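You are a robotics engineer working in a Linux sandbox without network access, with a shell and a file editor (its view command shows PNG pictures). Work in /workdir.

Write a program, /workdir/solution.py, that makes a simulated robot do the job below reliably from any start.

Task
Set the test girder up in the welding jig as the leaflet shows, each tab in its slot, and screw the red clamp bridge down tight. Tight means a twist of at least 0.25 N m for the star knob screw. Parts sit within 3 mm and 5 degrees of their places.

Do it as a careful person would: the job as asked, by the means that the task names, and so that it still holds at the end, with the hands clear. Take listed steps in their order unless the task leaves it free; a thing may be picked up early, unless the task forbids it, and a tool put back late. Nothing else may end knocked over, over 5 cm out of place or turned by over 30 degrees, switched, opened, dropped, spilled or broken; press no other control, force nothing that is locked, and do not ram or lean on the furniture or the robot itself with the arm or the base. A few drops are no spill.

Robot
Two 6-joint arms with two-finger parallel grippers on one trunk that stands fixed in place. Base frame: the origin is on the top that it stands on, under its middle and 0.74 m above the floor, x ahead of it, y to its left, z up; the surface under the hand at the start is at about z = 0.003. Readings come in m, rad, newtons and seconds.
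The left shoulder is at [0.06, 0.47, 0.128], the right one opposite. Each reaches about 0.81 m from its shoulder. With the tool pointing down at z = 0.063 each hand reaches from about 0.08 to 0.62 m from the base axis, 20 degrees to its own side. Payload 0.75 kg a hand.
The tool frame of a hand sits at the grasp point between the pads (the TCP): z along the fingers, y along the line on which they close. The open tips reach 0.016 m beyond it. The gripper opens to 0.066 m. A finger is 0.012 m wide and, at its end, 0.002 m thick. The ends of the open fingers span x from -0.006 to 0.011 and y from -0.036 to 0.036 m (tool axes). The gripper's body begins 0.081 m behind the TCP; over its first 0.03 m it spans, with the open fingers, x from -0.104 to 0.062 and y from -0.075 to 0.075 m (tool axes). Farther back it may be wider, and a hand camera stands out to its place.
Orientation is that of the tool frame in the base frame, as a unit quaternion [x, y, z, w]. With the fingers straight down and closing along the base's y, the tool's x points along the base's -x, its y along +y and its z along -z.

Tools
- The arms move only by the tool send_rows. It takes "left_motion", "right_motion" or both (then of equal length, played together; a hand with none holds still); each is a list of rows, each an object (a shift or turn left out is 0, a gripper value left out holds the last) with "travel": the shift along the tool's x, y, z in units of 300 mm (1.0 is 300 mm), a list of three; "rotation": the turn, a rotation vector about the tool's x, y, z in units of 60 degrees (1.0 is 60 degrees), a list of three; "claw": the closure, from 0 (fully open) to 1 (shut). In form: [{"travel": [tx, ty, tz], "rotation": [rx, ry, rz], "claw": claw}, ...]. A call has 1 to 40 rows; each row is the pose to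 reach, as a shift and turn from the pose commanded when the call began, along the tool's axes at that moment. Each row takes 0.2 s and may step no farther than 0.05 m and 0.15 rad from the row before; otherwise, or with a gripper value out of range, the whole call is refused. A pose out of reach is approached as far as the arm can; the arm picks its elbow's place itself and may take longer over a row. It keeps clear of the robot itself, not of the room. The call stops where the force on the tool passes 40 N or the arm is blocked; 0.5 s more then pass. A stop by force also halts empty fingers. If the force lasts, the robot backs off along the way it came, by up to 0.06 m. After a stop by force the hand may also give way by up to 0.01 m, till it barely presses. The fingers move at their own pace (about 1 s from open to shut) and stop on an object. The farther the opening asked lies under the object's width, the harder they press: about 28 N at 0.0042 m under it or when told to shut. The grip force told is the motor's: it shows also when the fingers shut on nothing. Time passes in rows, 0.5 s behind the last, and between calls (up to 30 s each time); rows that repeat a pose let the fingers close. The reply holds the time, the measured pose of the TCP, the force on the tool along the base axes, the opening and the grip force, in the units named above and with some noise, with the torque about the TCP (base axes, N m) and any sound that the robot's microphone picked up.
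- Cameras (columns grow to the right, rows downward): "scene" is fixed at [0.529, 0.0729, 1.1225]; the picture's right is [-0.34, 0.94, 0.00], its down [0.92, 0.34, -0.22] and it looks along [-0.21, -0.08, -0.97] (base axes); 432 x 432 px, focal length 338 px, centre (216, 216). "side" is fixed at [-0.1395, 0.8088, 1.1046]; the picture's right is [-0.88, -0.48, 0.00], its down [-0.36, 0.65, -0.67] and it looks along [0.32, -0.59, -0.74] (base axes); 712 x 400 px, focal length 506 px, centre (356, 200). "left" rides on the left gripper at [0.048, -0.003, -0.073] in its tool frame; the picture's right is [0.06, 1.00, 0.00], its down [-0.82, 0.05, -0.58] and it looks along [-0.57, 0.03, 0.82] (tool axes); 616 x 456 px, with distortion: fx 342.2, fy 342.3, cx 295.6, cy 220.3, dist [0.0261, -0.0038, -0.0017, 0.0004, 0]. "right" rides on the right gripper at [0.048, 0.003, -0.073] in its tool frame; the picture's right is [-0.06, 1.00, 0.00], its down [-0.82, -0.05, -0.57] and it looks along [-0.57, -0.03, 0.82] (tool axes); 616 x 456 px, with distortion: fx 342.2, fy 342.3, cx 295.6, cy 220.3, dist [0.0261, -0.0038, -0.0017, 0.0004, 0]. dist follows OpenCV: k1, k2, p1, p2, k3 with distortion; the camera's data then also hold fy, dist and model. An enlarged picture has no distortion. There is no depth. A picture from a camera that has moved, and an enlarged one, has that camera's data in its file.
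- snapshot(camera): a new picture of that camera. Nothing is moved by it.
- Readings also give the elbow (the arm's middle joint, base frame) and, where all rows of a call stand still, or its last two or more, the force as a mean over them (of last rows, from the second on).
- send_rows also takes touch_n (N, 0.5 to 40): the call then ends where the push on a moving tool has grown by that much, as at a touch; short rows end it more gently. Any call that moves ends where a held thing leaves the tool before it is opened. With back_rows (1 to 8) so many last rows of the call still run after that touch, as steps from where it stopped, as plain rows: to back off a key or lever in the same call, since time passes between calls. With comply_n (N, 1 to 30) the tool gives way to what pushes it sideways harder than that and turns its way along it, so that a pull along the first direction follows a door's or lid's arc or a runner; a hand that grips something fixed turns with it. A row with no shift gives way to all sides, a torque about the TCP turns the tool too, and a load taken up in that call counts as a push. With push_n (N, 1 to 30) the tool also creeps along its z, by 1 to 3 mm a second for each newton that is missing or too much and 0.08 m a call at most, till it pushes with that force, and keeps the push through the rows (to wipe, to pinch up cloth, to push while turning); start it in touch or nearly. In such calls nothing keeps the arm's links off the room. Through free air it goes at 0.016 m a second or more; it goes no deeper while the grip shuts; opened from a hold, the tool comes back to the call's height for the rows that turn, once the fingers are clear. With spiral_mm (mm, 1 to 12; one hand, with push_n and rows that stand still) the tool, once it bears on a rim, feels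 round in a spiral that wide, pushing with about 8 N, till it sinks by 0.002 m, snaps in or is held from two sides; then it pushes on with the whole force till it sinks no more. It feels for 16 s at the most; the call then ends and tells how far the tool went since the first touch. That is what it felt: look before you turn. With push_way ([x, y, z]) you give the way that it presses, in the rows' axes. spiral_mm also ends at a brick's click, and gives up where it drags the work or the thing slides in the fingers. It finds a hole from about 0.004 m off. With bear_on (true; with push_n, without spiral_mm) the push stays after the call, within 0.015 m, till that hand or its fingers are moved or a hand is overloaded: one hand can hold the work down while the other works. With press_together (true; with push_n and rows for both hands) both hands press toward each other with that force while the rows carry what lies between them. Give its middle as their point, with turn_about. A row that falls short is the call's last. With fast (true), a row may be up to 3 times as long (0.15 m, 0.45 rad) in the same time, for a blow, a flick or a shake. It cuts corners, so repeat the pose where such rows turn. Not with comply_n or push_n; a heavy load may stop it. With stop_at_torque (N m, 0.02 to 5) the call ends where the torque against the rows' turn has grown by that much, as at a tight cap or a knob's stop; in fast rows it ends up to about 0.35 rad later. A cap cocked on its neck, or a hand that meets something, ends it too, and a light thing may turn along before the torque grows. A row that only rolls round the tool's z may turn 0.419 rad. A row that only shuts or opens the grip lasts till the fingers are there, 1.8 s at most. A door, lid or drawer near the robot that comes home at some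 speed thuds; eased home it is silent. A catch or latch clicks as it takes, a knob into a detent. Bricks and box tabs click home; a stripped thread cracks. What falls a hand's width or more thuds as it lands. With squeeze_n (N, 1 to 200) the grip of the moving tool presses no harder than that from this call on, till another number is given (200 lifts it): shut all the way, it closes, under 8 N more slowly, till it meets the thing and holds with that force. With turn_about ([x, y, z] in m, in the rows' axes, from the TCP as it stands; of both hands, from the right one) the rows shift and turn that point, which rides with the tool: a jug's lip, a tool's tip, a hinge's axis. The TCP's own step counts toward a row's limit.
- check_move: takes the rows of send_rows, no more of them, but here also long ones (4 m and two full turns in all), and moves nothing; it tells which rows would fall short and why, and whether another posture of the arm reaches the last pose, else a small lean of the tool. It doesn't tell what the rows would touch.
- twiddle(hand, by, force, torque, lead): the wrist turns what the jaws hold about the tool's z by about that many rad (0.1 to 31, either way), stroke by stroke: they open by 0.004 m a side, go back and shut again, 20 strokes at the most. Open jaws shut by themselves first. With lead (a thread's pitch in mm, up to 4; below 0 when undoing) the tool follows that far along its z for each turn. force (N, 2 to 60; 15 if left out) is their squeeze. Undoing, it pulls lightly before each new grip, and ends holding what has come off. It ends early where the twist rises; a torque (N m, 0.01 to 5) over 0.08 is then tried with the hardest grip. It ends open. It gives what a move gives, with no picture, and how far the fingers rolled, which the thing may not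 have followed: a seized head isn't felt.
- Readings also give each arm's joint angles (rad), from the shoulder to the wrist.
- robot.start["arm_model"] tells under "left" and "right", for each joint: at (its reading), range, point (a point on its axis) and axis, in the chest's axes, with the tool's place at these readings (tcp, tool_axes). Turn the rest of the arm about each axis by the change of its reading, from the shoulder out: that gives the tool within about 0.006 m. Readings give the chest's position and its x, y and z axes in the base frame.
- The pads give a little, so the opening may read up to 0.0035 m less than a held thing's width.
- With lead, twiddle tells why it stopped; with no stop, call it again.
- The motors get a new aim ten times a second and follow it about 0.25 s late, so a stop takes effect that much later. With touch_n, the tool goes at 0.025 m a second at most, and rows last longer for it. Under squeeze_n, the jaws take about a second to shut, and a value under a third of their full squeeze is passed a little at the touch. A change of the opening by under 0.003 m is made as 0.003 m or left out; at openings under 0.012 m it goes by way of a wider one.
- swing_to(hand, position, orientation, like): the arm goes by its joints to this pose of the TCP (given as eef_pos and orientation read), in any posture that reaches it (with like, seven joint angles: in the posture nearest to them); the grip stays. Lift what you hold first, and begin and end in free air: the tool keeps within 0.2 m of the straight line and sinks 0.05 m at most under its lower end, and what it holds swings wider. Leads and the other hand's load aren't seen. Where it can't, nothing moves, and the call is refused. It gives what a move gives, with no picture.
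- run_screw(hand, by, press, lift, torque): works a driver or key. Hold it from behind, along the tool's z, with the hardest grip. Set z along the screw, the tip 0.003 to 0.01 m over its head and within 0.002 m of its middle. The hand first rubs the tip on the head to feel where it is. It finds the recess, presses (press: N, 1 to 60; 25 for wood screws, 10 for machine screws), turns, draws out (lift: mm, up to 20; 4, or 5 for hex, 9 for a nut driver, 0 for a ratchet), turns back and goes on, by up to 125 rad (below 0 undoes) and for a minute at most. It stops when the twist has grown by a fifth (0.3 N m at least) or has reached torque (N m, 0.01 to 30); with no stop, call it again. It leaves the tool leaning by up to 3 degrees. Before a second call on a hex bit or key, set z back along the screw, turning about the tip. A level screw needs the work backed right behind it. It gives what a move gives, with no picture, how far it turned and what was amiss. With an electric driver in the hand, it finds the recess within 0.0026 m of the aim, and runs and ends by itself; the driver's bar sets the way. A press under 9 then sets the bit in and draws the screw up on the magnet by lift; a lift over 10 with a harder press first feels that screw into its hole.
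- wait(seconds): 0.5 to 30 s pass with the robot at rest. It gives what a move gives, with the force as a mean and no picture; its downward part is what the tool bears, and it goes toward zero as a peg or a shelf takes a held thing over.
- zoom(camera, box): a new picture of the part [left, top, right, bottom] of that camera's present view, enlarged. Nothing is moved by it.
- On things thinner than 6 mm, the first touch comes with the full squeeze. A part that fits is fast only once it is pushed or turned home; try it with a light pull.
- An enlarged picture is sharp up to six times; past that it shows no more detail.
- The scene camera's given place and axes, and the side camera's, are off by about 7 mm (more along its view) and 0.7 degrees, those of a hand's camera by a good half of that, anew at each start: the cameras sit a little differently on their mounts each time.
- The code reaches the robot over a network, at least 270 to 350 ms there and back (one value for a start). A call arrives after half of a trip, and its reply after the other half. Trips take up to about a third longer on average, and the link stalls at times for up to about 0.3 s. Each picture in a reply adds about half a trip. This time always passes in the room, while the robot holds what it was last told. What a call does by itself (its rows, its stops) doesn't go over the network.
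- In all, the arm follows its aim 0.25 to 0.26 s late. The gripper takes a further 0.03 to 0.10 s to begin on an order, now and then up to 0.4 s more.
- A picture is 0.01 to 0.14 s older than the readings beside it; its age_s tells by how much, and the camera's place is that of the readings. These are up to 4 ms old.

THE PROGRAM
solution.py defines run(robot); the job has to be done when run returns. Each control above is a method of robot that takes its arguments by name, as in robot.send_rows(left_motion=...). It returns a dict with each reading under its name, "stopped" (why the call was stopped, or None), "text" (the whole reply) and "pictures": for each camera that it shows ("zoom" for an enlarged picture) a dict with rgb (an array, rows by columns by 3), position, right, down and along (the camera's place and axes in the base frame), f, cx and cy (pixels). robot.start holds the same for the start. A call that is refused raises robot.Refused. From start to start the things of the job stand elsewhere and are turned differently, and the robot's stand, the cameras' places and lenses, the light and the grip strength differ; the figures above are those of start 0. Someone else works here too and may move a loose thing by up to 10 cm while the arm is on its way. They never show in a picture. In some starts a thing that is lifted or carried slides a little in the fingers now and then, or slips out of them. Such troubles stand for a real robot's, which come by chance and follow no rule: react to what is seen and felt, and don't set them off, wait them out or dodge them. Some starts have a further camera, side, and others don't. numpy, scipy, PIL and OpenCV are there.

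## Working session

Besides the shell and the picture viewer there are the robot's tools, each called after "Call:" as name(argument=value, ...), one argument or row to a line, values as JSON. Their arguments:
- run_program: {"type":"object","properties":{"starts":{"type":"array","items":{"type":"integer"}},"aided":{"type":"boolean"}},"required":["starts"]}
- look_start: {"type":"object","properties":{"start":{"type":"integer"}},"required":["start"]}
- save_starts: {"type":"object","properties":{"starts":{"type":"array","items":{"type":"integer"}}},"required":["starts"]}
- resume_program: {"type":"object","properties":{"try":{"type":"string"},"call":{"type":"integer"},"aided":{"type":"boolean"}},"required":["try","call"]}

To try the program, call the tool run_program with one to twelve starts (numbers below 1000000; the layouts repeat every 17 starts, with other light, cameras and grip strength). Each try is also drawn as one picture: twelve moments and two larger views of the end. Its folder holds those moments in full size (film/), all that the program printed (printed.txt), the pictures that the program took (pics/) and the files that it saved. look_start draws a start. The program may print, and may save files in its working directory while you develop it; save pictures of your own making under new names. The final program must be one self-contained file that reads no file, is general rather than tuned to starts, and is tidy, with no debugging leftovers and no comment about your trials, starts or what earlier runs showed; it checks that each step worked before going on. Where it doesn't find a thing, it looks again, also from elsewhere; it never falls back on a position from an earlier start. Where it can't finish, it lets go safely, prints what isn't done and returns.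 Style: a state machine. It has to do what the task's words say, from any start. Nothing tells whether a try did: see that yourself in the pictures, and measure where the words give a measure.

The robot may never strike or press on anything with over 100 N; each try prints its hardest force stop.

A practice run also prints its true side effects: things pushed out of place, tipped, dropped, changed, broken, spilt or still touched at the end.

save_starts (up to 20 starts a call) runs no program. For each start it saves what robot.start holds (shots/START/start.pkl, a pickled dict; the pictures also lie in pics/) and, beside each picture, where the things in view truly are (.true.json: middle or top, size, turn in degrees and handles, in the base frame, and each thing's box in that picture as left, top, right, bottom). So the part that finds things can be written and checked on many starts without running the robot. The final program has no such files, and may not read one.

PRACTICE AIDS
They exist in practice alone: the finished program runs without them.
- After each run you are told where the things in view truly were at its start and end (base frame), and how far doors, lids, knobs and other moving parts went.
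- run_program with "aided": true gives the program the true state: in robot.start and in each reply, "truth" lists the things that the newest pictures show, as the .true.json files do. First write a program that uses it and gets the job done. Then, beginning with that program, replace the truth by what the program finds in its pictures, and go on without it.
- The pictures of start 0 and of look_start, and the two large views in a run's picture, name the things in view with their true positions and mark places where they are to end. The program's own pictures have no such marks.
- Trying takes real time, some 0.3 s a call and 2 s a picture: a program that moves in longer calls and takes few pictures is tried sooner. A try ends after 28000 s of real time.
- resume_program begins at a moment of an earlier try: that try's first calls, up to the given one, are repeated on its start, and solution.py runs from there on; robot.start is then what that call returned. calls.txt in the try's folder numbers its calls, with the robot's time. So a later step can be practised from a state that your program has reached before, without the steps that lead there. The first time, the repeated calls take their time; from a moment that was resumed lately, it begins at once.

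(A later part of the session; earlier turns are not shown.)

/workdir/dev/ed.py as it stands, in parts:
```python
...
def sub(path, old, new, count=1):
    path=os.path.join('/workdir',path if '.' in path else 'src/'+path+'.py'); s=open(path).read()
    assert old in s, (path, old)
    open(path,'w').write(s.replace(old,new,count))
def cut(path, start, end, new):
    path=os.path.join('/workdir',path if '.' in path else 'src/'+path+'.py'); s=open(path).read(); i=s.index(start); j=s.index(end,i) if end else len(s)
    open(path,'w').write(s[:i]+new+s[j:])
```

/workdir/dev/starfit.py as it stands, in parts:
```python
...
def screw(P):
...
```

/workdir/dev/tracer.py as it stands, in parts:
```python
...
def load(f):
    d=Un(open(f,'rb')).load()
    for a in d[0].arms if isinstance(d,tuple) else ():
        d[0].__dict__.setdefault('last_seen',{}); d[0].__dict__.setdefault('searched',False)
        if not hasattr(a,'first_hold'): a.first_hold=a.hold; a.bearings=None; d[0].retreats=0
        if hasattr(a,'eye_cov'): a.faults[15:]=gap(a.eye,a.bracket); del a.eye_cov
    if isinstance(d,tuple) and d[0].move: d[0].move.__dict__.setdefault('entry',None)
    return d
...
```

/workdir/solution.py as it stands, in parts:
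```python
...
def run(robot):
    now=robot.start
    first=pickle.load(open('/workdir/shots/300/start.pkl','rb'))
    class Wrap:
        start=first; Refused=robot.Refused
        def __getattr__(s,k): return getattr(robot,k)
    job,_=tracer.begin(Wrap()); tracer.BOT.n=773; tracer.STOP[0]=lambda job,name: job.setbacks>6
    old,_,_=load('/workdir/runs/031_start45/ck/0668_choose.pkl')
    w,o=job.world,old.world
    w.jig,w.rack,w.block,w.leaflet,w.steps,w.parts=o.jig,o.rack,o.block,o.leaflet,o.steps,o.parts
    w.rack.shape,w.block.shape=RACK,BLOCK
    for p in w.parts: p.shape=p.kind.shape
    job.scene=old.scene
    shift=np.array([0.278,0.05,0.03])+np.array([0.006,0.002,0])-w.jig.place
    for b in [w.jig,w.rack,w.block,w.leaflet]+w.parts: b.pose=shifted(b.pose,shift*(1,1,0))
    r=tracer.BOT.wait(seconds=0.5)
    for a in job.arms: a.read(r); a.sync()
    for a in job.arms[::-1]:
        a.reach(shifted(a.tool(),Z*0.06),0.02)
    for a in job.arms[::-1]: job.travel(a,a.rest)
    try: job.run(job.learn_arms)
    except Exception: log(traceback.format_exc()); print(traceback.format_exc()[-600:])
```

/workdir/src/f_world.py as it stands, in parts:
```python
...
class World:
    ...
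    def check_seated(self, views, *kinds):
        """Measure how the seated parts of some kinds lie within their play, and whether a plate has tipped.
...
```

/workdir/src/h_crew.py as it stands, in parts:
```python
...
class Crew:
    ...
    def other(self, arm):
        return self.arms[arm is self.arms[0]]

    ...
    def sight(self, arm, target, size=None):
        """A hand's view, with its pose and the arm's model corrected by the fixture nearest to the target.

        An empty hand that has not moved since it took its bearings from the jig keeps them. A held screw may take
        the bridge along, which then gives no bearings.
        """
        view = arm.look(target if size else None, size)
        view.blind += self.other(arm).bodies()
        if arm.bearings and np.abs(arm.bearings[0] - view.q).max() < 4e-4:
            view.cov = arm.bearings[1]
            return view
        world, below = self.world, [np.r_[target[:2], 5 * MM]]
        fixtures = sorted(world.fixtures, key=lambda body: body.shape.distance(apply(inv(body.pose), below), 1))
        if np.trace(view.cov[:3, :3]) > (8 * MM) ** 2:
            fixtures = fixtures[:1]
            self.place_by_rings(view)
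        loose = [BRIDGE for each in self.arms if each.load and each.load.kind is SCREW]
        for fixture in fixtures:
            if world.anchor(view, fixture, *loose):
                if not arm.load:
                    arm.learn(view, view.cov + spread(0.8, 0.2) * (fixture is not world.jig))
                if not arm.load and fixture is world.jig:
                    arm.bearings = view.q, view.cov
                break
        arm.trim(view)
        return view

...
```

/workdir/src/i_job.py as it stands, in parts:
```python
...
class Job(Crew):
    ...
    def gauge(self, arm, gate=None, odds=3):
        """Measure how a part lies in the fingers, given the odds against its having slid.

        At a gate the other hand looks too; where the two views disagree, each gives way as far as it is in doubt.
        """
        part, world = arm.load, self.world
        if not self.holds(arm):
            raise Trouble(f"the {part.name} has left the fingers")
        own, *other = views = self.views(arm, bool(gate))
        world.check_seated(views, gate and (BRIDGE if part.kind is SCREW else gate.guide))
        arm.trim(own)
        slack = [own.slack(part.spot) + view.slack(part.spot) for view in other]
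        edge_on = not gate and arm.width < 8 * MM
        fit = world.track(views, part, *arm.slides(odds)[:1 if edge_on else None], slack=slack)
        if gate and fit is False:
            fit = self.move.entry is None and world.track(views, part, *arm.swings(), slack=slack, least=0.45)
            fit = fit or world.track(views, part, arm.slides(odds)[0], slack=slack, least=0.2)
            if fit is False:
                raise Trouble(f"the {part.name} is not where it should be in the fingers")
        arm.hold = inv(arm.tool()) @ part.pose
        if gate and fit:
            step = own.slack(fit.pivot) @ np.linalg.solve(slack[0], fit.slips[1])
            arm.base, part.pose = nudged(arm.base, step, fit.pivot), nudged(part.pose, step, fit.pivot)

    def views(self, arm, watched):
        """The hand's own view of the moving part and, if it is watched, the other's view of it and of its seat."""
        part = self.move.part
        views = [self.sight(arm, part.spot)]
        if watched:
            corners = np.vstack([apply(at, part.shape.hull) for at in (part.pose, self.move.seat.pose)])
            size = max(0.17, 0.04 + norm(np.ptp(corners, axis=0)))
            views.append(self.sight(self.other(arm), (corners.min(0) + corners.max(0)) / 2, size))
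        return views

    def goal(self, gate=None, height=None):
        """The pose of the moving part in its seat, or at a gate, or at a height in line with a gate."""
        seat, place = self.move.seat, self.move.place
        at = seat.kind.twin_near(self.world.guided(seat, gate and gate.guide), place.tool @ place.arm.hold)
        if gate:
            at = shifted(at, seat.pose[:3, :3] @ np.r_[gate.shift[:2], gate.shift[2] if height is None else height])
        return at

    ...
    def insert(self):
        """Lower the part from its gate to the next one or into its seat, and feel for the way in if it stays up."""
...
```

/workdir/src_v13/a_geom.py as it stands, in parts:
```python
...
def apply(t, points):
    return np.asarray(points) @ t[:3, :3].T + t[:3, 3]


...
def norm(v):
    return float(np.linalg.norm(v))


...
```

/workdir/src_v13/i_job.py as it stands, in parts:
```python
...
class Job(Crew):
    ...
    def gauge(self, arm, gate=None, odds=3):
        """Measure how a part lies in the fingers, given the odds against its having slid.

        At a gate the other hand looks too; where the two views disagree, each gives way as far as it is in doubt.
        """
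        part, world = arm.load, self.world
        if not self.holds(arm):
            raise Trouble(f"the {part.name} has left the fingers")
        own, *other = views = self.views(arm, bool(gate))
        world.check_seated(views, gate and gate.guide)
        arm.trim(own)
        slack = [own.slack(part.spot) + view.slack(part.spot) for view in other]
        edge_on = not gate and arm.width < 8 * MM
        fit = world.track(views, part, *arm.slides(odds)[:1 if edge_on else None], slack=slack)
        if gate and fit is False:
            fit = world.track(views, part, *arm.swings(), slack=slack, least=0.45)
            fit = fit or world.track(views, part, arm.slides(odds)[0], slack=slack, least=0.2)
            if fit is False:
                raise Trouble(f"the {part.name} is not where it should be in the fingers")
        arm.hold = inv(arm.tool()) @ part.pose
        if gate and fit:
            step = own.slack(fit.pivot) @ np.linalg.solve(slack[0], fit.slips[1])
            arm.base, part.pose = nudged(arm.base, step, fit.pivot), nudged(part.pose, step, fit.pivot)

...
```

Call:
resume_program(
  try="036_start300",
  call=773,
  aided=true,
)

```text
start 300: the program ran to its end; ended at 2790 s after 479 calls; force stops 1, the hardest at 40 N; side effects: none; picture: runs/038_start300/film.png
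truly, at the start (base frame, m): dark bottom flange middle [0.227, 0.385, 0.023], turned -90.0 degrees; bright top flange middle [0.316, 0.385, 0.023], turned -90.0 degrees; long web plate middle [0.385, 0.385, 0.04], turned -90.0 degrees; narrow stiffener middle [0.452, 0.497, 0.037], turned -90.0 degrees; narrow stiffener middle [0.452, 0.452, 0.037], turned -90.0 degrees; narrow stiffener middle [0.452, 0.407, 0.037], turned -90.0 degrees; narrow stiffener middle [0.452, 0.362, 0.037], turned -90.0 degrees; girder end plate middle [0.452, 0.317, 0.037], turned -90.0 degrees; girder end plate middle [0.452, 0.272, 0.037], turned -90.0 degrees; yellow stop disc middle [0.131, -0.329, 0.017], turned -97.0 degrees; yellow stop disc middle [0.207, -0.312, 0.017], turned -158.0 degrees; yellow stop disc middle [0.531, -0.261, 0.017], turned 172.0 degrees; yellow stop disc middle [0.53, -0.401, 0.017], turned -75.0 degrees; yellow stop disc middle [0.369, -0.127, 0.021], turned 4.0 degrees; yellow stop disc middle [0.423, -0.437, 0.017], turned -117.0 degrees; brass earth stud middle [0.452, -0.199, 0.058], turned -90.0 degrees
truly, at the end (base frame, m): dark bottom flange middle [0.278, 0.05, 0.033], turned -90.0 degrees; bright top flange middle [0.279, 0.05, 0.099], turned -90.0 degrees; long web plate middle [0.279, 0.05, 0.066], turned -90.0 degrees; narrow stiffener middle [0.263, 0.078, 0.063], turned 90.0 degrees; narrow stiffener middle [0.294, 0.022, 0.063], turned -90.0 degrees; narrow stiffener middle [0.294, 0.078, 0.063], turned -90.0 degrees; narrow stiffener middle [0.263, 0.022, 0.063], turned -90.0 degrees; girder end plate middle [0.279, -0.046, 0.063], turned -89.0 degrees; girder end plate middle [0.278, 0.146, 0.063], turned -90.0 degrees; yellow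 stop disc middle [0.228, 0.125, 0.027], turned 173.0 degrees; yellow stop disc middle [0.228, -0.025, 0.027], turned -158.0 degrees; yellow stop disc middle [0.328, 0.124, 0.027], turned 146.0 degrees; yellow stop disc middle [0.328, -0.025, 0.027], turned 0.0 degrees; yellow stop disc middle [0.278, 0.175, 0.027], turned 49.0 degrees; yellow stop disc middle [0.278, -0.075, 0.027], turned -57.0 degrees; brass earth stud middle [0.328, -0.075, 0.042], turned -76.0 degrees
Trouble: the left arm stopped: stopped in row 6 (left hand): the force on the tool passed its limit at 40 N (the readings are from after the stop); the commanded pose is now the measured one
Trouble: the fingers do not get down to the star knob screw
Trouble: the fingers do not get down to the star knob screw
The girder is set up and clamped.
```

```bash
cd /workdir; awk '/== grasp/{c=1} /== tighten/{print; c=0} (/TROUBLE|== (reseat|look_over|recover|pull_tight|finish)/ || c && (/GAUGE|== (insert|release|grasp)|advance|VERIFY|push_n|track.*bridge/))' runs/038_start300/log.txt | cut -c1-175 | sed -E 's/star knob screw//; s/ERR.*//; s/ at \[.*//; s/hold .*//' | head -120; tail -22 runs/038_start300/log.txt | cut -c1-170
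```

```text
 821   157 == grasp right  [ 384. -456.   18.] -> jig [50.  0. 94.] lean 39/40 cost 1.8
 830   177    advance right 4 short 0.7 miss [0.4 0.6 1. ] [ 0.2 -0.1  0. ]° w55.5 F [12. -3. -4.]
 837   208    track r+l clamp bridge True g0 m173/168 s0.70 a162 st2.8 [0.9 0.1 0. ] [ 0.  -0.   0.3]° slip 0.0 0.2
 837   210   GAUGE toes [-3.1 -2.6 98.8] turn [-0.6  0.5  0.5] 
 840   221    track r+l clamp bridge True g0 m183/181 s0.70 a169 st2.3 [0.2 0.  0. ] [ 0.  -0.   0.2]° slip 0.0 0.2
 840   222   GAUGE toes [-1.  -2.2 92. ] turn [-0.1  0.4  0.3] 
 843   234    track r+l clamp bridge True g0 m186/183 s0.71 a170 st2.1 [0.1 0.  0. ] [ 0.  -0.   0.1]° slip 0.0 0.2
 843   235   GAUGE toes [-0.  -0.2 93.3] turn [-0.1  0.  -0.1] 
 843   235 == insert 
 849   251    advance right 6 short 55.3 miss [-0.  -0.6 55.3] [ 0.4 -0.3 -0.3]° w38.9 F [ 6. 11.  4.]
 851   255    track r+l clamp bridge True g0 m208/205 s0.72 a188 st2.4 [-0. -0.  0.] [ 0.  -0.   0.1]° slip 0.0 0.2
 851   256   GAUGE toes [ 0.6  0.8 72.8] turn [ 0.4 -0.3 -0.2] 
 854   270    track r+l clamp bridge True g0 m131/128 s0.66 a127 st2.0 [ 0.1 -0.4  0. ] [ 0.  -0.  -0.5]° slip 0.0 0.2
 854   271   GAUGE toes [  0.9   1.3 114.9] turn [-0.4 -0.4 -0.2] 
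 859   291    track r+l clamp bridge True g0 m189/185 s0.71 a172 st2.1 [-0.1 -0.3  0. ] [ 0.1 -0.  -0.1]° slip 0.0 0.2
 859   293   GAUGE toes [ 0.3 -0.1 93.8] turn [ 0.6  0.3 -0.3] 
 859   293 == insert 
 860   297    advance right 1 short 75.9 miss [ 1.5 -1.6 75.9] [ 0.6 -0.2 -0. ]° w38.9 F [ 2.  4. -3.]
 861   326    call send_rows {'push_n': 7, 'push_way': [0.65, -0.0, 0.76], 'spiral_mm': 2.5} None the right tool went since the first touch: [0.0008, 0.0022, -0.0015]
 864   331    track r+l clamp bridge True g0 m177/174 s0.69 a165 st2.2 [ 0.  -0.1  0. ] [ 0.1 -0.   0. ]° slip 0.0 0.2
 864   333   GAUGE toes [ 2.9  3.  88.5] turn [-0.4 -0.5 -0.2] 
 867   342    track r+l clamp bridge True g0 m135/132 s0.67 a129 st1.5 [0. 0. 0.] [ 0.  -0.  -0.1]° slip 0.0 0.1
 867   344   GAUGE toes [  2.6   2.6 116.2] turn [-0.5 -0.4 -0. ] 
 870   354    track r+l clamp bridge True g0 m186/183 s0.71 a170 st2.1 [-0.  -0.1  0. ] [ 0.  -0.   0.1]° slip 0.0 0.2
 870   355   GAUGE toes [-0.2 -0.7 91.6] turn [-0.4 -0.   0.2] 
 870   355 == insert 
 885   391    advance right 15 short -1.6 miss [ 0.3  0.2 -1.6] [0.1 0.1 0.1]° w38.8 F [1. 1. 4.]
 887   395    track r+l clamp bridge True g0 m242/240 s0.72 a231 st4.6 [-0.6  0.5  0.1] [ 0.1 -0.   0.1]° slip 0.5 0.4
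 887   397   GAUGE toes [ 0.1 -0.5 15.6] turn [-0.3  0.2 -0.2] 
 892   424    track r+l clamp bridge True g0 m248/247 s0.71 a237 st4.3 [-0.3 -0.5  0.1] [ 0.1 -0.  -0.4]° slip 0.5 0.3
 892   426   GAUGE toes [-0.3  0.9  5.9] turn [ 0.3 -0.1  0.2] 
 895   440    track r+l clamp bridge True g0 m246/242 s0.71 a236 st4.1 [ 0.1 -0.2  0.1] [ 0.1 -0.  -0.2]° slip 0.5 0.3
 895   442   GAUGE toes [-0.2 -0.5  7. ] turn [-0.  -0.  -0.1] 
 895   442 == insert 
 897   450    advance right 2 short 0.5 miss [-1.3 -0.1  0.5] [ 0.2 -0.1  0.4]° w38.8 F [-1. -3. 11.]
 899   454    track r+l clamp bridge True g0 m226/223 s0.69 a226 st4.5 [-0.2 -0.1  0. ] [ 0.1 -0.   0. ]° slip 0.5 0.3
 899   456   GAUGE toes [-1.1  0.2  0.3] turn [ 0.3 -0.1  0.5] 
 899   456 == release 
 904   467   VERIFY  seated [-1.7 -0.5  0. ] [0. 0. 0.]°
 906   474 == grasp left  [422.  61.  19.] -> jig [-50.   0.  94.] lean 37/59 cost 3.2
 916   501    advance left 4 short 3.6 miss [1.3 1.1 3.7] [-0.5 -0.3  0.4]° w45.9 F [-8. 10.  7.]
 917   503    advance left 1 short 1.8 miss [ 2.7 -1.   3.2] [-0.7 -0.5  0.4]° w45.8 F [-11.  14.   8.]
 926   548    track l+r clamp bridge True g0 m187/183 s0.73 a172 st3.6 [ 0.2 -0.2  0. ] [ 0.  -0.   0.2]° slip 0.6 0.3
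 926   549   GAUGE toes [ -1.1  -3.4 101.5] turn [ 0.2  0.5 -0.1] 
 930   567    track l+r clamp bridge True g0 m205/200 s0.74 a187 st3.7 [0. 0. 0.] [-0.  -0.  -0.1]° slip 0.6 0.3
 930   568   GAUGE toes [ 1.6  0.8 95.9] turn [-0.2 -0.5  0.1] 
 933   579    track l+r clamp bridge True g0 m196/192 s0.74 a179 st3.7 [-0. -0.  0.] [-0.  -0.  -0.1]° slip 0.5 0.3
 933   580   GAUGE toes [ 0.5 -0.8 92.6] turn [-0.3 -0.2 -0.1] 
 933   580 == insert 
 945   616    advance left 12 short -3.0 miss [-0.3  0.1 -3. ] [ 0.2  0.1 -0.1]° w38.9 F [ 2. -0.  4.]
 947   619    track l+r clamp bridge True g0 m198/195 s0.67 a198 st3.8 [ 0.  -0.1  0.1] [-0.  -0.   0.1]° slip 0.3 0.2
 947   621   GAUGE toes [-2.   1.3 14.7] turn [0.7 0.5 0. ] 
 952   647    track l+r clamp bridge True g1 m196/197 s0.69 a196 st3.5 [ 1.3 -0.4  0.1] [-0.  -0.   0.1]° slip 0.1 0.2
 952   648   GAUGE toes [-0.7 -0.7  5.3] turn [-0.7 -0.1  0.1] 
 956   670    track l+r clamp bridge True g0 m197/195 s0.69 a192 st3.8 [0.  0.7 0.1] [-0.  -0.  -0.6]° slip 0.1 0.2
 956   672   GAUGE toes [0.2 0.8 6. ] turn [ 0.4  0.  -0. ] 
 956   672 == insert 
 958   678 !! TROUBLE the left arm stopped: stopped in row 6 (left hand): the force on the tool passed its limit at 40 N (the readings are from after the stop); the commanded 
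 958   678 == recover 
 965   714    advance left 3 short 2.1 miss [ 1.3 -1.9  2.1] [-0.6 -0.3  0.3]° w38.9 F [ 2.  0. 11.]
 965   714 == release 
 972   727   VERIFY  not seated [-16.4 -12.9   1.4] [ 1.3 -0.8  8.9]°
 973   734 == grasp left  [397. 112.  22.] -> jig [-50.   0.  94.] lean 37/70 cost 3.5
 980   748    advance left 3 short 4.8 miss [2.1 3.2 3.1] [0.1 0.3 0.3]° w48.6 F [ 7.  4. 14.]
 981   750    advance left 1 short 4.7 miss [2.2 3.1 3. ] [0.2 0.1 0.6]° w48.4 F [ 6.  6. 17.]
 981   750 !! TROUBLE the fingers do not get down to the 
 981   750 == recover 
 987   762 == grasp left  [397. 112.  21.] -> jig [-50.   0.  94.] lean 40/59 cost 3.7
 994   775    advance left 3 short 6.4 miss [2.8 4.5 4. ] [-0.   0.1  0.3]° w48.8 F [ 2.  8. 13.]
 995   776    advance left 1 short 6.1 miss [3.4 3.9 3.7] [-0.1  0.2  0.8]° w48.5 F [-2. 12. 16.]
 995   776 !! TROUBLE the fingers do not get down to the 
 995   776 == recover 
1001   791 == grasp left  [397. 111.  20.] -> jig [-50.   0.  94.] lean 30/59 cost 4.9
1008   806    advance left 3 short 0.4 miss [ 1.1  1.1 -0.3] [-0.2 -0.1  0.2]° w45.8 F [-1.  4.  6.]
1015   833    track l+r clamp bridge True g0 m151/151 s0.74 a138 st3.3 [-0.9  0.5  0. ] [-0.  -0.   0.6]° slip 0.0 0.4
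1015   834   GAUGE toes [ -0.7   4.3 101.9] turn [ 1.4 -0.5 -0.4] 
1020   852    track l+r clamp bridge True g0 m153/150 s0.73 a139 st2.3 [-0.1  0.1 -0. ] [-0.  -0.   0.2]° slip 0.0 0.2
1020   853   GAUGE toes [-0.   1.  92.2] turn [0.1 0.2 0. ] 
1020   853 == insert 
1032   881    advance left 12 short -2.4 miss [-0.9 -0.7 -2.4] [-0.  -0.1 -0.2]° w38.7 F [1. 1. 4.]
1034   884    track l+r clamp bridge True g0 m220/220 s0.72 a210 st4.1 [ 0.3 -1.   0. ] [-0.  -0.   0.3]° slip 1.7 0.5
1034   886   GAUGE toes [-0.9 -0.2 14.9] turn [ 0.6  0.  -0.4] 
1039   913    track l+r clamp bridge True g0 m230/227 s0.71 a221 st3.3 [ 0.8 -0.2  0. ] [-0. -0. -0.]° slip 0.3 0.3
1039   914   GAUGE toes [ 0.6 -0.8  6.3] turn [-0.3 -0.2 -0.4] 
1043   932    track l+r clamp bridge True g0 m213/209 s0.69 a213 st3.4 [-0.1  0.6  0. ] [-0.  -0.  -0.3]° slip 0.5 0.2
1043   933   GAUGE toes [-0.6  1.   5.1] turn [ 0.6  0.1 -0.1] 
1046   949    track l+r clamp bridge True g1 m116/122 s0.53 a171 st4.7 [-0.7  0.1  0.2] [ 0. -0. -0.]° slip 1.4 0.2
1046   951   GAUGE toes [-0.8  4.7  0.1] turn [ 0.8  0.1 -1. ] 
1046   951 == insert 
1047   957    advance left 1 short -2.9 miss [ 0.4  1.3 -2.9] [0.3 0.6 0.1]° w38.7 F [ 1. -0.  5.]
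1049   961    track l+r clamp bridge True g1 m142/150 s0.59 a184 st4.8 [ 0.6 -0.7 -0. ] [ 0.  -0.   0.7]° slip 3.9 0.4
1049   963   GAUGE toes [ 0.1 -0.3 -4.2] turn [1.6 0.4 0.2] 
1049   963 == release 
1063  1025   VERIFY  seated [-0.1  0.2  0. ] [0. 0. 0.]°
1063  1025 == tighten 
1145  1279 == pull_tight 
1153  1293 == tighten 
1234  1533 == pull_tight 
1244  1555 == tighten 
1244  1555 == look_over 
1251  1573 == finish 
1245  1558    follow left 2 miss [ 2.   0.5 -1.5] [0.2 0.1 0.2]° at [367.  76. 190.] w57.5 F [-14.  13.  -6.]
1246  1559    call send_rows {} None stops so far: 1, the hardest at 40 N
1246  1559    claw left 66.0 -> 65.5 moved [ 0.3 -0.1  0.1] [0. 0. 0.]°
1247  1561    anchor left jig OK s0.49 a480 st2.7 [ 1.  -0.3  0. ] [0.3 0.2 0.1]°
1248  1566    call send_rows {} None stops so far: 1, the hardest at 40 N
1248  1566    follow left 1 miss [0.3 0.6 0.5] [-0.  -0.1 -0. ]° at [227. 160. 164.] w65.5 F [ 6. -7.  3.]
1249  1568    anchor left jig OK s0.52 a461 st4.2 [ 1.5 -0.5 -0.9] [-0.4  0.2 -0.1]°
1250  1571    call send_rows {} None stops so far: 1, the hardest at 40 N
1250  1571    follow left 1 miss [-1.7  0.5 -1.6] [ 0.2 -0.  -0.2]° at [301. 134. 190.] w65.5 F [-8.  7. -5.]
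1251  1572    anchor left jig OK s0.60 a464 st3.1 [-0.3  1.6  0.3] [-0.2 -0.   0.1]°
1251  1572    track l+l+l stop disc None g0 m-inf s0.00 a0 st0.0  slip at [284.7 -73.   37. ] ERR [-0.1 -0.2  0. ] tilt 0/0
1251  1572    track l+l+l stop disc True g0 m72 s0.76 a64 st1.4 [0.2 0.1 0.1] [-0. -0.  0.]° slip 0.3 0.0 0.0 at [334.6 -22.6  37.1] ERR [ 0.1 -0.1  0.1] tilt 0/0
1251  1572    track l+l+l stop disc True g0 m7 s0.69 a8 st1.0 [-0.5  0.2 -0. ] [ 0. -0.  0.]° slip 0.0 0.3 0.0 at [234.3 -23.2  37. ] ERR [-0.1 -0.  -0. ] tilt 0/0
1251  1573    track l+l+l stop disc True g0 m130 s0.74 a122 st2.3 [-0.5 -0.3  0. ] [-0. -0.  0.]° slip 0.0 0.9 1.2 at [233.3 127.   37. ] ERR [-0.2  0.2  0. ] tilt 0/0
1251  1573    track l+l+l stop disc True g0 m204 s0.75 a189 st3.7 [ 0.2 -0.6  0.2] [-0. -0. -0.]° slip 1.8 0.5 1.1 at [333.8 127.   37.2] ERR [0.3 0.5 0.2] tilt 0/0
1251  1573    track l+l+l stop disc True g0 m114 s0.75 a103 st1.3 [-0.1  0.3  0. ] [ 0. -0. -0.]° slip 0.3 0.2 0.0 at [283.5 177.2  37. ] ERR [0.2 0.  0. ] tilt 0/0
1251  1573    track l+l+l brass stud True g0 m26 s0.45 a52 st1.3 [-0.2  0.4  0. ] [-0. -0. -0.]° slip 0.3 0.0 0.7 at [334.3 -72.6  64. ] ERR [-0.4 -0.1  0. ] tilt 0/0
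1251  1573    track l+l+l top flange True g0 m257 s0.60 a295 st3.5 [ 1.   0.5 -0.2] [ 0.  -0.   0.1]° slip 0.6 0.8 0.9 at [284.1  51.8  98.8] ERR [-0.9 -0.3 -0.2] tilt 0/
1251  1573    track l+l+l clamp bridge True g0 m310/307 s0.70 a293 st2.6 [-0.4 -0.1 -0.1] [ 0. -0. -0.]° slip 0.5 0.1 0.2 at [283.9  51.6 108.4] 
1251  1573 == finish 
1252  1582    call send_rows {} None stops so far: 1, the hardest at 40 N
1252  1582    follow left 1 miss [0.3 0.2 0.2] [ 0.1 -0.1  0. ]° at [196. 734. 252.] w65.5 F [4. 8. 4.]
```

```bash
cd /workdir && awk '($1>=884 && $1<=899) || ($1>=945 && $1<=965) || ($1>=1032 && $1<=1063)' runs/038_start300/log.txt | grep -vE "stops so far|HOLD" | cut -c1-165 | sed -E 's/star knob screw//; s/ERR.*//' | awk '{$2="";print}' | grep -E "anchor|GAUGE|follow|advance|TROUBLE|track l\+r +(True|False|None)|track r\+l +(True|False|None)" | head -100
```

```text
885  advance right 15 short -1.6 miss [ 0.3 0.2 -1.6] [0.1 0.1 0.1]° w38.8 F [1. 1. 4.]
886  anchor right jig OK s0.65 a64 st1.6 [-1.7 0.3 0. ] [-0. 0.1 -0.5]°
887  anchor left jig OK s0.64 a205 st1.4 [ 0.1 0.5 -0.2] [-0.1 -0.1 -0.1]°
887  track r+l True g0 m84/82/80/77/79 s0.55 a118 st2.9 [-0.9 1. 0.6] [-0. -0.1 2.1]° slip 0.0 0.6 at [333.5 53.4 159. ]
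887  GAUGE toes [ 0.1 -0.5 15.6] turn [-0.3 0.2 -0.2] hold [0.3 0. 0.3] [-1.4 0. -1.5]°
888  follow right 3 miss [-0.5 0.4 0.6] [ 0.1 -0. -0.1]° at [331. 47. 161.] w38.8 F [-1. 0. 3.]
889  follow right 3 miss [-0.3 0.6 1.7] [0.2 0.1 0.2]° at [331. 47. 162.] w38.8 F [0. 1. 4.]
890  follow right 3 miss [-0.5 0.1 -0.5] [-0.1 -0.1 0.1]° at [331. 47. 160.] w38.8 F [0. 1. 5.]
891  anchor right jig OK s0.59 a52 st0.5 [-0.5 -0.1 -0.1] [ 0.1 -0.1 -0. ]°
892  track r+l True g0 m76/73/71/70/70 s0.54 a112 st2.9 [-0.9 1.1 1. ] [ 0.4 -0.1 -1.1]° slip 0.0 0.7 at [333.5 52.4 149.3]
892  GAUGE toes [-0.3 0.9 5.9] turn [ 0.3 -0.1 0.2] hold [-0.5 0.2 -0.1] [ 0.8 -0.4 0.8]°
893  follow right 3 miss [-0.2 -0.4 1.1] [ 0.1 -0.1 -0.1]° at [331. 46. 161.] w38.8 F [1. 0. 4.]
894  anchor right jig OK s0.61 a56 st0.8 [-0.8 -0. 0. ] [ 0.1 -0.2 -0.1]°
895  track r+l True g0 m68/64/63/61/62 s0.52 a108 st2.7 [-0.8 0.7 0.6] [-0.1 -0. -0.3]° slip 0.0 0.7 at [333.7 51.5 150.3]
895  GAUGE toes [-0.2 -0.5 7. ] turn [-0. -0. -0.1] hold [ 0.3 -0.1 0.1] [0.2 0.1 0.3]°
897  advance right 2 short 0.5 miss [-1.3 -0.1 0.5] [ 0.2 -0.1 0.4]° w38.8 F [-1. -3. 11.]
898  anchor right jig OK s0.51 a37 st1.4 [ 0.1 -0.6 -0.9] [ 0.4 -0.2 0.2]°
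899  anchor left jig OK s0.64 a209 st1.0 [ 0.4 -0.2 -0.1] [-0. -0. -0.1]°
899  track r+l True g0 m80/75/74/72/74 s0.55 a111 st2.1 [-0.9 0.9 0.5] [-0.2 -0. 0.2]° slip 0.0 0.3 at [332.9 51.8 143.3]
899  GAUGE toes [-1.1 0.2 0.3] turn [ 0.3 -0.1 0.5] hold [ 0.1 0.1 -0.1] [-0. 0.1 -0.1]°
945  advance left 12 short -3.0 miss [-0.3 0.1 -3. ] [ 0.2 0.1 -0.1]° w38.9 F [ 2. -0. 4.]
946  anchor left jig OK s0.58 a201 st1.5 [-1.7 -0.2 -1.1] [-0.2 -0.1 0.1]°
947  anchor right jig OK s0.70 a215 st1.1 [ 0.3 0.1 -0.1] [-0. -0. 0.2]°
947  track l+r True g0 m52/51/50/49/49 s0.52 a93 st3.5 [ 0.5 1.8 -0.2] [0.6 0.4 0. ]° slip 0.0 1.1 at [231.6 51.3 157.1]
947  GAUGE toes [-2. 1.3 14.7] turn [0.7 0.5 0. ] hold [ 0.1 0.2 -0.1] [-0.2 -0.6 -0.5]°
948  follow left 3 miss [-0.8 0.2 0.6] [ 0. -0.1 -0.1]° at [236. 63. 144.] w38.9 F [ 2. -1. 4.]
949  follow left 3 miss [-0.1 -0.5 -0.1] [-0.1 -0. 0.1]° at [237. 63. 143.] w38.9 F [1. 0. 4.]
950  follow left 3 miss [-1. 0.7 -0.6] [0. 0.2 0.1]° at [236. 64. 142.] w38.9 F [ 1. -0. 5.]
951  anchor left jig OK s0.58 a210 st0.9 [-1.1 -0.5 -0.6] [-0. -0.1 -0. ]°
952  track l+r True g0 m47/46/44/43/44 s0.50 a92 st3.6 [ 0.8 1.5 -0.4] [-0.8 -0.5 -0. ]° slip 0.0 1.2 at [232.6 52.1 147.7]
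952  GAUGE toes [-0.7 -0.7 5.3] turn [-0.7 -0.1 0.1] hold [-0.1 -0.5 -0. ] [0.4 0.6 0.5]°
953  follow left 3 miss [ 0.3 0.4 -0.5] [ 0.2 -0.1 -0.2]° at [236. 63. 143.] w38.9 F [ 2. -0. 3.]
954  follow left 3 miss [ 0.3 -0.1 -0. ] [ 0.2 -0.1 -0.1]° at [236. 63. 143.] w38.9 F [ 2. -1. 3.]
955  anchor left jig OK s0.57 a211 st1.1 [-0.9 -0.4 -0.6] [-0. -0.3 -0. ]°
956  track l+r True g0 m51/48/46/46/47 s0.51 a94 st3.6 [ 0.2 1.5 -0.3] [ 0. 0.1 -0.2]° slip 0.0 1.3 at [233.6 51.5 148.4]
956  GAUGE toes [0.2 0.8 6. ] turn [ 0.4 0. -0. ] hold [-0.1 0.4 -0.4] [-0.1 -0.1 -0.1]°
958  !! TROUBLE the left arm stopped: stopped in row 6 (left hand): the force on the tool passed its limit at 40 N (the readings are from after the stop); the
960  follow left 4 miss [-0.3 -0.2 -0.3] [ 0.5 -0.3 -0.5]° at [234. 62. 238.] w38.9 F [ 0. -3. -7.]
961  follow left 4 miss [0.1 0.2 2.4] [-0.2 0.2 0.2]° at [418. 120. 57.] w38.9 F [ 2. -1. 3.]
962  follow left 3 miss [ 0.2 0.4 -1.7] [0.1 0.2 0.2]° at [419. 119. 40.] w38.9 F [1. 0. 3.]
965  advance left 3 short 2.1 miss [ 1.3 -1.9 2.1] [-0.6 -0.3 0.3]° w38.9 F [ 2. 0. 11.]
1032  advance left 12 short -2.4 miss [-0.9 -0.7 -2.4] [-0. -0.1 -0.2]° w38.7 F [1. 1. 4.]
1033  anchor left jig OK s0.41 a14 st0.9 [-0.3 -0.8 -0.3] [-0.2 -0.1 0. ]°
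1034  track l+r True g0 m32/31/30/28 s0.43 a89 st2.9 [ 0.9 2.1 -0.6] [ 0.6 -0.3 0.1]° slip 0.0 0.4 at [232.5 49.6 157.9]
1034  GAUGE toes [-0.9 -0.2 14.9] turn [ 0.6 0. -0.4] hold [ 0.6 -0.3 -0. ] [ 0.1 0.6 -0.3]°
1035  follow left 3 miss [ 0.9 -0.2 -1.2] [0.4 0. 0.3]° at [238. 57. 156.] w38.7 F [ 2. -1. 3.]
1036  follow left 3 miss [ 0.5 -0.5 0.7] [ 0.1 -0.2 0.1]° at [238. 56. 158.] w38.7 F [ 0. -2. 3.]
1037  follow left 3 miss [-0.2 0.4 0.2] [ 0.1 -0.3 -0.2]° at [237. 58. 158.] w38.7 F [ 0. -1. 3.]
1038  anchor left jig FAIL s0.25 a7 st1.6 [0. 0. 0.] [0. 0. 0.]°
1039  track l+r True g0 m32/30/28/27 s0.43 a89 st2.7 [ 0.8 1.6 -0.1] [-0.6 -0.2 -0.9]° slip 0.0 0.4 at [234.4 51.8 149.5]
1039  GAUGE toes [ 0.6 -0.8 6.3] turn [-0.3 -0.2 -0.4] hold [-0.3 0.5 -0.1] [ 0.7 -0.5 0.7]°
1040  follow left 3 miss [-0.4 -0.1 0.1] [-0.1 -0.5 -0. ]° at [237. 57. 157.] w38.7 F [ 3. -0. 4.]
1041  follow left 3 miss [-0. 0.1 -1.1] [ 0.2 0.1 -0. ]° at [237. 57. 156.] w38.7 F [ 2. -0. 4.]
1042  anchor left jig FAIL s0.23 a6 st1.8 [0. 0. 0.] [0. 0. 0.]°
1043  anchor right jig OK s0.69 a211 st1.2 [-0.1 0.1 -0.1] [ 0. -0.1 0.2]°
1043  track l+r True g0 m20/17/16/15 s0.40 a82 st3.0 [ 0.4 1.9 -0.4] [ 0.3 -0.3 0.5]° slip 0.0 0.9 at [234.1 51.8 148.3]
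1043  GAUGE toes [-0.6 1. 5.1] turn [ 0.6 0.1 -0.1] hold [-0.1 -0.4 -0.2] [-0.3 0.4 -0.3]°
1044  follow left 3 miss [ 0.2 -0. -0.3] [-0. -0.1 -0.3]° at [237. 57. 156.] w38.7 F [ 1. -2. 4.]
1045  anchor left jig OK s0.54 a20 st4.0 [-1.9 0.4 -3. ] [ 1.3 0. -0.4]°
1046  track l+r False g0 m-15/-16/-23/-19 s0.32 a62 st3.8 slip 0.0 2.8 at [230.8 51.2 143.1]
1046  track l+r True g0 m-15 s0.32 a62 st3.8 [ 0.9 1.8 -0.6] [-0. -0.3 0.9]° slip 0.0 2.8 at [231.6 53. 142.6]
1046  GAUGE toes [-0.8 4.7 0.1] turn [ 0.8 0.1 -1. ] hold [ 0.1 -0.1 -0.2] [-0.7 0.1 -0.3]°
1047  advance left 1 short -2.9 miss [ 0.4 1.3 -2.9] [0.3 0.6 0.1]° w38.7 F [ 1. -0. 5.]
1048  anchor left jig OK s0.59 a18 st0.9 [-0.4 0.2 -0.8] [ 0.3 -0.1 -0. ]°
1049  track l+r False g0 m-24/-18/-25/-20 s0.29 a58 st3.6 slip 0.0 1.2 at [234.7 47.5 139.9]
1049  track l+r True g0 m-24 s0.29 a58 st3.6 [ 0.5 1.3 -0.7] [ 0.4 -0.1 0.9]° slip 0.0 1.2 at [235.2 48.7 139.2]
1049  GAUGE toes [ 0.1 -0.3 -4.2] turn [1.6 0.4 0.2] hold [0.1 0.2 0.3] [-0.6 0.3 -0.6]°
1052  follow left 2 miss [-0.7 -0. 0.7] [0.2 0.1 0.1]° at [260. 86. 168.] w55.7 F [-1. -1. -6.]
1053  anchor left jig FAIL s0.24 a37 st5.8 [0. 0. 0.] [-0. 0. -0.]°
1053  anchor left block FAIL s0.03 a0 st0.8 [0. 0. 0.] [-0. 0. -0.]°
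1054  track l+r False g0 m-15/-38 s0.32 a60 st1.8 slip 1.0 0.1 at [234.9 48.1 138.3]
1055  follow left 2 miss [-1.2 0.9 -0. ] [ 0.1 0.5 -0.3]° at [268. 112. 223.] w55.7 F [-7. 10. -6.]
1057  anchor left jig OK s0.66 a260 st2.5 [-0. 1.3 0.3] [-0.2 0.1 0. ]°
1058  follow left 1 miss [1.1 0.2 0.7] [ 0. 0.1 -0.2]° at [180. 154. 236.] w65.7 F [ 5. -9. 5.]
1059  anchor left jig OK s0.53 a509 st5.4 [ 1.7 1.5 -1.8] [-0.5 -0. -0.1]°
1060  follow left 1 miss [-1.6 -1.7 -0.1] [-0.1 -0.1 0.4]° at [344. 83. 237.] w65.7 F [-12. 14. -8.]
1061  anchor left jig OK s0.56 a510 st1.4 [-0.4 0.4 -0.2] [-0. 0.1 0.1]°
1062  follow left 1 miss [-0.2 -0.2 0.2] [-0.1 -0.2 -0. ]° at [260. 169. 159.] w65.7 F [ 6. -7. 1.]
1063  anchor left jig OK s0.54 a404 st1.4 [ 0.1 -0. -0.5] [-0.1 0.1 -0.1]°
```

```bash
cd /workdir && python dev/pc.py 038_start300 4 460 list 954 955 956 1044 1045 1046 1048 1049 1042 1043; head -3 runs/038_start300/calls.txt; wc -l runs/038_start300/calls.txt; ls runs/038_start300/pics | head -3
```

```text
1 0.9 s swing_to
2 2.0 s swing_to
3 6.6 s send_rows
1252 runs/038_start300/calls.txt
1011_left.json
1011_left.png
1012_zoom.jsonTraceback (most recent call last):
  File "/workdir/dev/pc.py", line 13, in <module>
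    im=cv2.imread(fs[i]); im=(np.clip(im/255,0,1)**0.7*255).astype(np.uint8)
                  ~~^^^
IndexError: list index out of range
```

```bash
cd /workdir && cat > /tmp/e.py <<'E'
import sys; sys.path.insert(0,'/workdir/dev')
from ed import *
sub('h_crew','''        An empty hand that has not moved since it took its bearings from the jig keeps them. A held screw may take
        the bridge along, which then gives no bearings.
''','''        An empty hand that has not moved since it took its bearings from the jig keeps them. It takes none from the
        bridge while the other hand holds a screw.
''')
sub('h_crew','''        loose = [BRIDGE for each in self.arms if each.load and each.load.kind is SCREW]
''','''        loose = [BRIDGE for part in world.parts if part is self.other(arm).load and part.kind is SCREW]
''')
sub('i_job','''        world.check_seated(views, gate and (BRIDGE if part.kind is SCREW else gate.guide))
''','''        world.check_seated(views, gate and gate.guide)
''')
cut('i_job','''    def views(self, arm, watched):''','''    def goal(self''','''    def views(self, arm, watched):
        """The hand's own view of the moving part and, if it is watched, the other's view of it and of its seat.

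        A screw may take the bridge along, so that is measured before the screw's hand takes its bearings from it.
        """
        part, views = self.move.part, []
        if watched:
            corners = np.vstack([apply(at, part.shape.hull) for at in (part.pose, self.move.seat.pose)])
            size = max(0.17, 0.04 + norm(np.ptp(corners, axis=0)))
            views.append(self.sight(self.other(arm), (corners.min(0) + corners.max(0)) / 2, size))
            self.world.check_seated(views, part.kind is SCREW and BRIDGE)
        return [self.sight(arm, part.spot)] + views

''')
E
python /tmp/e.py; sed -i 's/lambda job,name: job.setbacks>6/lambda job,name: job.setbacks>3 or name=="tighten"/' solution.py; grep -n -B3 -A22 "def check_seated" src/f_world.py
```

```text
184-            part.cov += along_ray(views[0].eye, part.spot, 8 * norm(part.spot - views[0].eye))
185-        return fit
186-
187:    def check_seated(self, views, *kinds):
188-        """Measure how the seated parts of some kinds lie within their play, and whether a plate has tipped.
189-
190-        The views' poses are corrected by them. Returns the parts that the views do not bear out.
191-        """
192-        astray = []
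193-        for part in [part for kind in kinds for part in self.seated(kind)]:
194-            square = blend(part.seat.pose, slid_to(part.seat.pose, part.pose), 0.8)
195-            guesses = [part.near(part.wobble(part.pose, 2.5))] * part.leans + part.stands(square)
196-            fit = self.track(views, part, *guesses, slack=[view.slack(part.spot) for view in views])
197-            if fit and angle(part.pose[:3, 2], Z) < 4 * DEG:
198-                part.pose = slid_to(square, part.pose)
199-                for view, slip, doubt in zip(views, fit.slips, fit.doubts):
200-                    view.pose = nudged(view.pose, -slip, fit.pivot)
201-                    view.cov = repivot(doubt, fit.pivot, view.eye)
202-            astray += [part] * (fit is False)
203-        return astray
204-
205-    def find_fixtures(self, view):
206-        self.block = self.block or self.find_fixture(view, BLOCK, "block", (-110, -40, 26), WOOD, 0.25)
207-        self.leaflet = self.leaflet or self.find_fixture(view, LEAFLET, "leaflet", (9, -90, 16), BLACK, 0.3, 1.0)
208-        if not self.rack:
209-            self.rack = self.find_fixture(view, RACK, "rack", (50, 100, 10), WOOD, 0.15)
```

Call:
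resume_program(
  try="036_start300",
  call=773,
  aided=true,
)

```text
start 300: the program ran to its end; ended at 2064 s after 158 calls; force stops 0; side effects: none; picture: runs/039_start300/film.png
truly, at the start (base frame, m): dark bottom flange middle [0.227, 0.385, 0.023], turned -90.0 degrees; bright top flange middle [0.316, 0.385, 0.023], turned -90.0 degrees; long web plate middle [0.385, 0.385, 0.04], turned -90.0 degrees; narrow stiffener middle [0.452, 0.497, 0.037], turned -90.0 degrees; narrow stiffener middle [0.452, 0.452, 0.037], turned -90.0 degrees; narrow stiffener middle [0.452, 0.407, 0.037], turned -90.0 degrees; narrow stiffener middle [0.452, 0.362, 0.037], turned -90.0 degrees; girder end plate middle [0.452, 0.317, 0.037], turned -90.0 degrees; girder end plate middle [0.452, 0.272, 0.037], turned -90.0 degrees; yellow stop disc middle [0.131, -0.329, 0.017], turned -97.0 degrees; yellow stop disc middle [0.207, -0.312, 0.017], turned -158.0 degrees; yellow stop disc middle [0.531, -0.261, 0.017], turned 172.0 degrees; yellow stop disc middle [0.53, -0.401, 0.017], turned -75.0 degrees; yellow stop disc middle [0.369, -0.127, 0.021], turned 4.0 degrees; yellow stop disc middle [0.423, -0.437, 0.017], turned -117.0 degrees; brass earth stud middle [0.452, -0.199, 0.058], turned -90.0 degrees
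truly, at the end (base frame, m): dark bottom flange middle [0.278, 0.05, 0.033], turned -90.0 degrees; bright top flange middle [0.278, 0.05, 0.099], turned -90.0 degrees; long web plate middle [0.279, 0.05, 0.066], turned -90.0 degrees; narrow stiffener middle [0.263, 0.078, 0.063], turned 90.0 degrees; narrow stiffener middle [0.263, 0.022, 0.063], turned -90.0 degrees; girder end plate middle [0.279, -0.046, 0.063], turned -89.0 degrees; girder end plate middle [0.278, 0.146, 0.063], turned -90.0 degrees; yellow stop disc middle [0.228, 0.125, 0.027], turned 173.0 degrees; yellow stop disc middle [0.228, -0.025, 0.027], turned -158.0 degrees; yellow stop disc middle [0.328, 0.124, 0.027], turned 146.0 degrees; yellow stop disc middle [0.328, -0.025, 0.027], turned 0.0 degrees; yellow stop disc middle [0.278, 0.175, 0.027], turned 49.0 degrees; yellow stop disc middle [0.278, -0.075, 0.027], turned -57.0 degrees; brass earth stud middle [0.328, -0.075, 0.042], turned -76.0 degrees; red clamp bridge middle [0.278, 0.05, 0.073], turned 90.0 degrees; star knob screw middle [0.328, 0.05, 0.089], turned -79.0 degrees
```

```bash
cd /workdir; R=$(ls -d runs/*_start300 | tail -1); echo $R; awk '/== grasp/{c=1} /== tighten/{print; c=0} (/TROUBLE|== (reseat|look_over|recover|pull_tight|finish)/ || c && (/GAUGE|== (insert|release|grasp)|advance|VERIFY|push_n|track [lr] .*bridge|FAIL|False/))' $R/log.txt | cut -c1-165 | sed -E 's/star knob screw//; s/ERR.*//; s/hold .*//' | head -100
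```

```text
runs/039_start300
 821   214 == grasp right  [ 384. -456.   18.] -> jig [50.  0. 94.] lean 39/40 cost 1.8
 830   239    advance right 5 short 3.3 miss [ 2.5 -0.   2.5] [ 0.  -0.5 -0.1]° w55.5 F [11. -2. -4.]
 831   241    advance right 1 short 0.3 miss [0.3 0.2 0.4] [ 0.  -0.5 -0. ]° w55.5 F [12. -2. -3.]
 837   280    track l clamp bridge True g0 m171/169 s0.70 a159 st2.9 [0.9 0.  0. ] [ 0.  -0.   0.3]° slip 0.2 at [283.4  53.2 108.5] 
 838   285   GAUGE toes [-2.9 -1.8 99.2] turn [-0.7  0.8  0.4] 
 841   305    track l clamp bridge True g0 m178/176 s0.69 a167 st2.1 [0.3 0.  0. ] [ 0.  -0.   0.1]° slip 0.2 at [283.6  53.2 108.5] 
 842   309   GAUGE toes [-0.2 -1.8 92.5] turn [-0.1  0.4 -0.1] 
 844   322    track l clamp bridge True g0 m186/183 s0.71 a171 st2.1 [0.1 0.1 0. ] [ 0. -0.  0.]° slip 0.2 at [283.7  53.3 108.5] 
 845   326   GAUGE toes [-1.  -0.2 93.9] turn [-0.   0.1  0. ] 
 845   326 == insert 
 854   360    advance right 9 short 43.8 miss [-0.4 -1.6 43.8] [ 0.4 -0.4  0.1]° w38.9 F [ 6. 12.  2.]
 855   362    track l clamp bridge True g0 m219/215 s0.73 a197 st2.7 [ 0.3 -0.3  0. ] [ 0.1 -0.  -0.1]° slip 0.1 at [284.   52.9 108.5] 
 856   366   GAUGE toes [ 0.8  0.5 61.2] turn [ 0.6 -0.5 -0. ] 
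 858   383    track l clamp bridge True g0 m175/173 s0.67 a180 st5.2 [-0.2  0.2  0.1] [ 0.2 -0.  -0.1]° slip 0.5 at [283.7  52.9 108.6] 
 859   387   GAUGE toes [ 0.5 -0.3  6.2] turn [-0.8 -0.5  0.2] 
 859   387 == insert 
 861   396    advance right 2 short 0.1 miss [-1.5 -0.   0.1] [ 0.1 -0.1 -0.1]° w38.9 F [-0. -1. 12.]
 862   399    track l clamp bridge True g1 m165/168 s0.67 a172 st4.0 [-0.5 -2.   0.1] [-0.  -0.  -1.2]° slip 0.3 at [283.2  51.2 108.6] 
 863   402   GAUGE toes [-1.   0.1  0.4] turn [ 0.6 -0.2 -0.3] 
 863   402 == release 
 867   414    track l clamp bridge True g0 m198/195 s0.70 a183 st1.9 [-0.1 -0.1  0. ] [ 0.  -0.   0.3]° slip 0.1 at [283.1  51.  108.5] 
 868   417   VERIFY  seated [-1.6 -0.8  0. ] [0. 0. 0.]°
 870   425 == grasp left  [422.  62.  20.] -> jig [-50.   0.  94.] lean 36/59 cost 2.7
 879   456    advance left 4 short 3.8 miss [1.9 0.4 4.4] [-0.3 -0.2  0.3]° w49.8 F [-10.  10.   6.]
 880   458    advance left 1 short 2.8 miss [ 3.2 -1.1  4.4] [-0.5 -0.2  0.5]° w49.7 F [-12.  13.  11.]
 889   521    track r clamp bridge True g0 m153/151 s0.74 a140 st3.2 [0.3 0.2 0. ] [-0.1 -0.   0.2]° slip 0.2 at [283.5  51.3 108.5] 
 890   525   GAUGE toes [  0.2   0.  104. ] turn [ 0.2  0.3 -0.5] 
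 893   549    track r clamp bridge True g0 m161/157 s0.74 a146 st3.2 [0.3 0.1 0. ] [-0.1 -0.   0.1]° slip 0.2 at [283.5  51.3 108.5] 
 894   553   GAUGE toes [ 0.4 -0.  93.8] turn [-0.2 -0.   0. ] 
 894   553 == insert 
 907   612    advance left 13 short -2.9 miss [-0.6 -0.  -2.9] [ 0.2 -0.2 -0.1]° w38.9 F [ 2. -1.  4.]
 908   614    track r clamp bridge True g0 m188/185 s0.72 a176 st4.0 [-0.1 -0.2  0. ] [-0.  -0.   0.4]° slip 0.2 at [283.2  51.  108.5] 
 909   619   GAUGE toes [-0.9 -0.1 15.6] turn [-0.2  0.  -0. ] 
 913   653    track r clamp bridge True g0 m176/174 s0.72 a165 st3.5 [1.1 0.3 0. ] [-0. -0. -0.]° slip 0.2 at [284.1  51.2 108.5] 
 914   657   GAUGE toes [ 0.5 -0.7  5.6] turn [ 0.2 -0.4  0.1] 
 918   698    track r clamp bridge True g0 m176/176 s0.72 a163 st3.1 [0.3 0.4 0. ] [-0.  -0.   0.1]° slip 0.2 at [284.4  51.6 108.5] 
 919   702   GAUGE toes [0.2 0.8 5.1] turn [ 0.1 -0.1  0.1] 
 921   718    track r clamp bridge True g0 m180/175 s0.71 a169 st3.5 [-0.1  0.   0. ] [-0. -0.  0.]° slip 0.3 at [284.3  51.6 108.5] 
 922   722   GAUGE toes [-1.1  0.4  6.4] turn [0.3 0.2 0. ] 
 922   722 == insert 
 924   731    advance left 2 short -0.8 miss [-2.2  0.  -0.8] [-0.4 -0.2 -0.4]° w38.9 F [-0.  3.  7.]
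 925   733    track r clamp bridge True g0 m180/177 s0.72 a170 st4.0 [-1.  -0.   0.1] [-0.  -0.   0.1]° slip 0.4 at [283.3  51.6 108.6] 
 926   737   GAUGE toes [-1.1 -0.7 -0.5] turn [-0.3 -0.4 -0.3] 
 926   737 == release 
 930   750    track r clamp bridge True g0 m192/188 s0.74 a176 st3.6 [-0.2  0.   0.1] [-0. -0. -0.]° slip 0.3 at [283.1  51.6 108.6] 
 931   752   VERIFY  seated [-1.7 -0.2  0. ] [0. 0. 0.]°
 931   752 == tighten 
```

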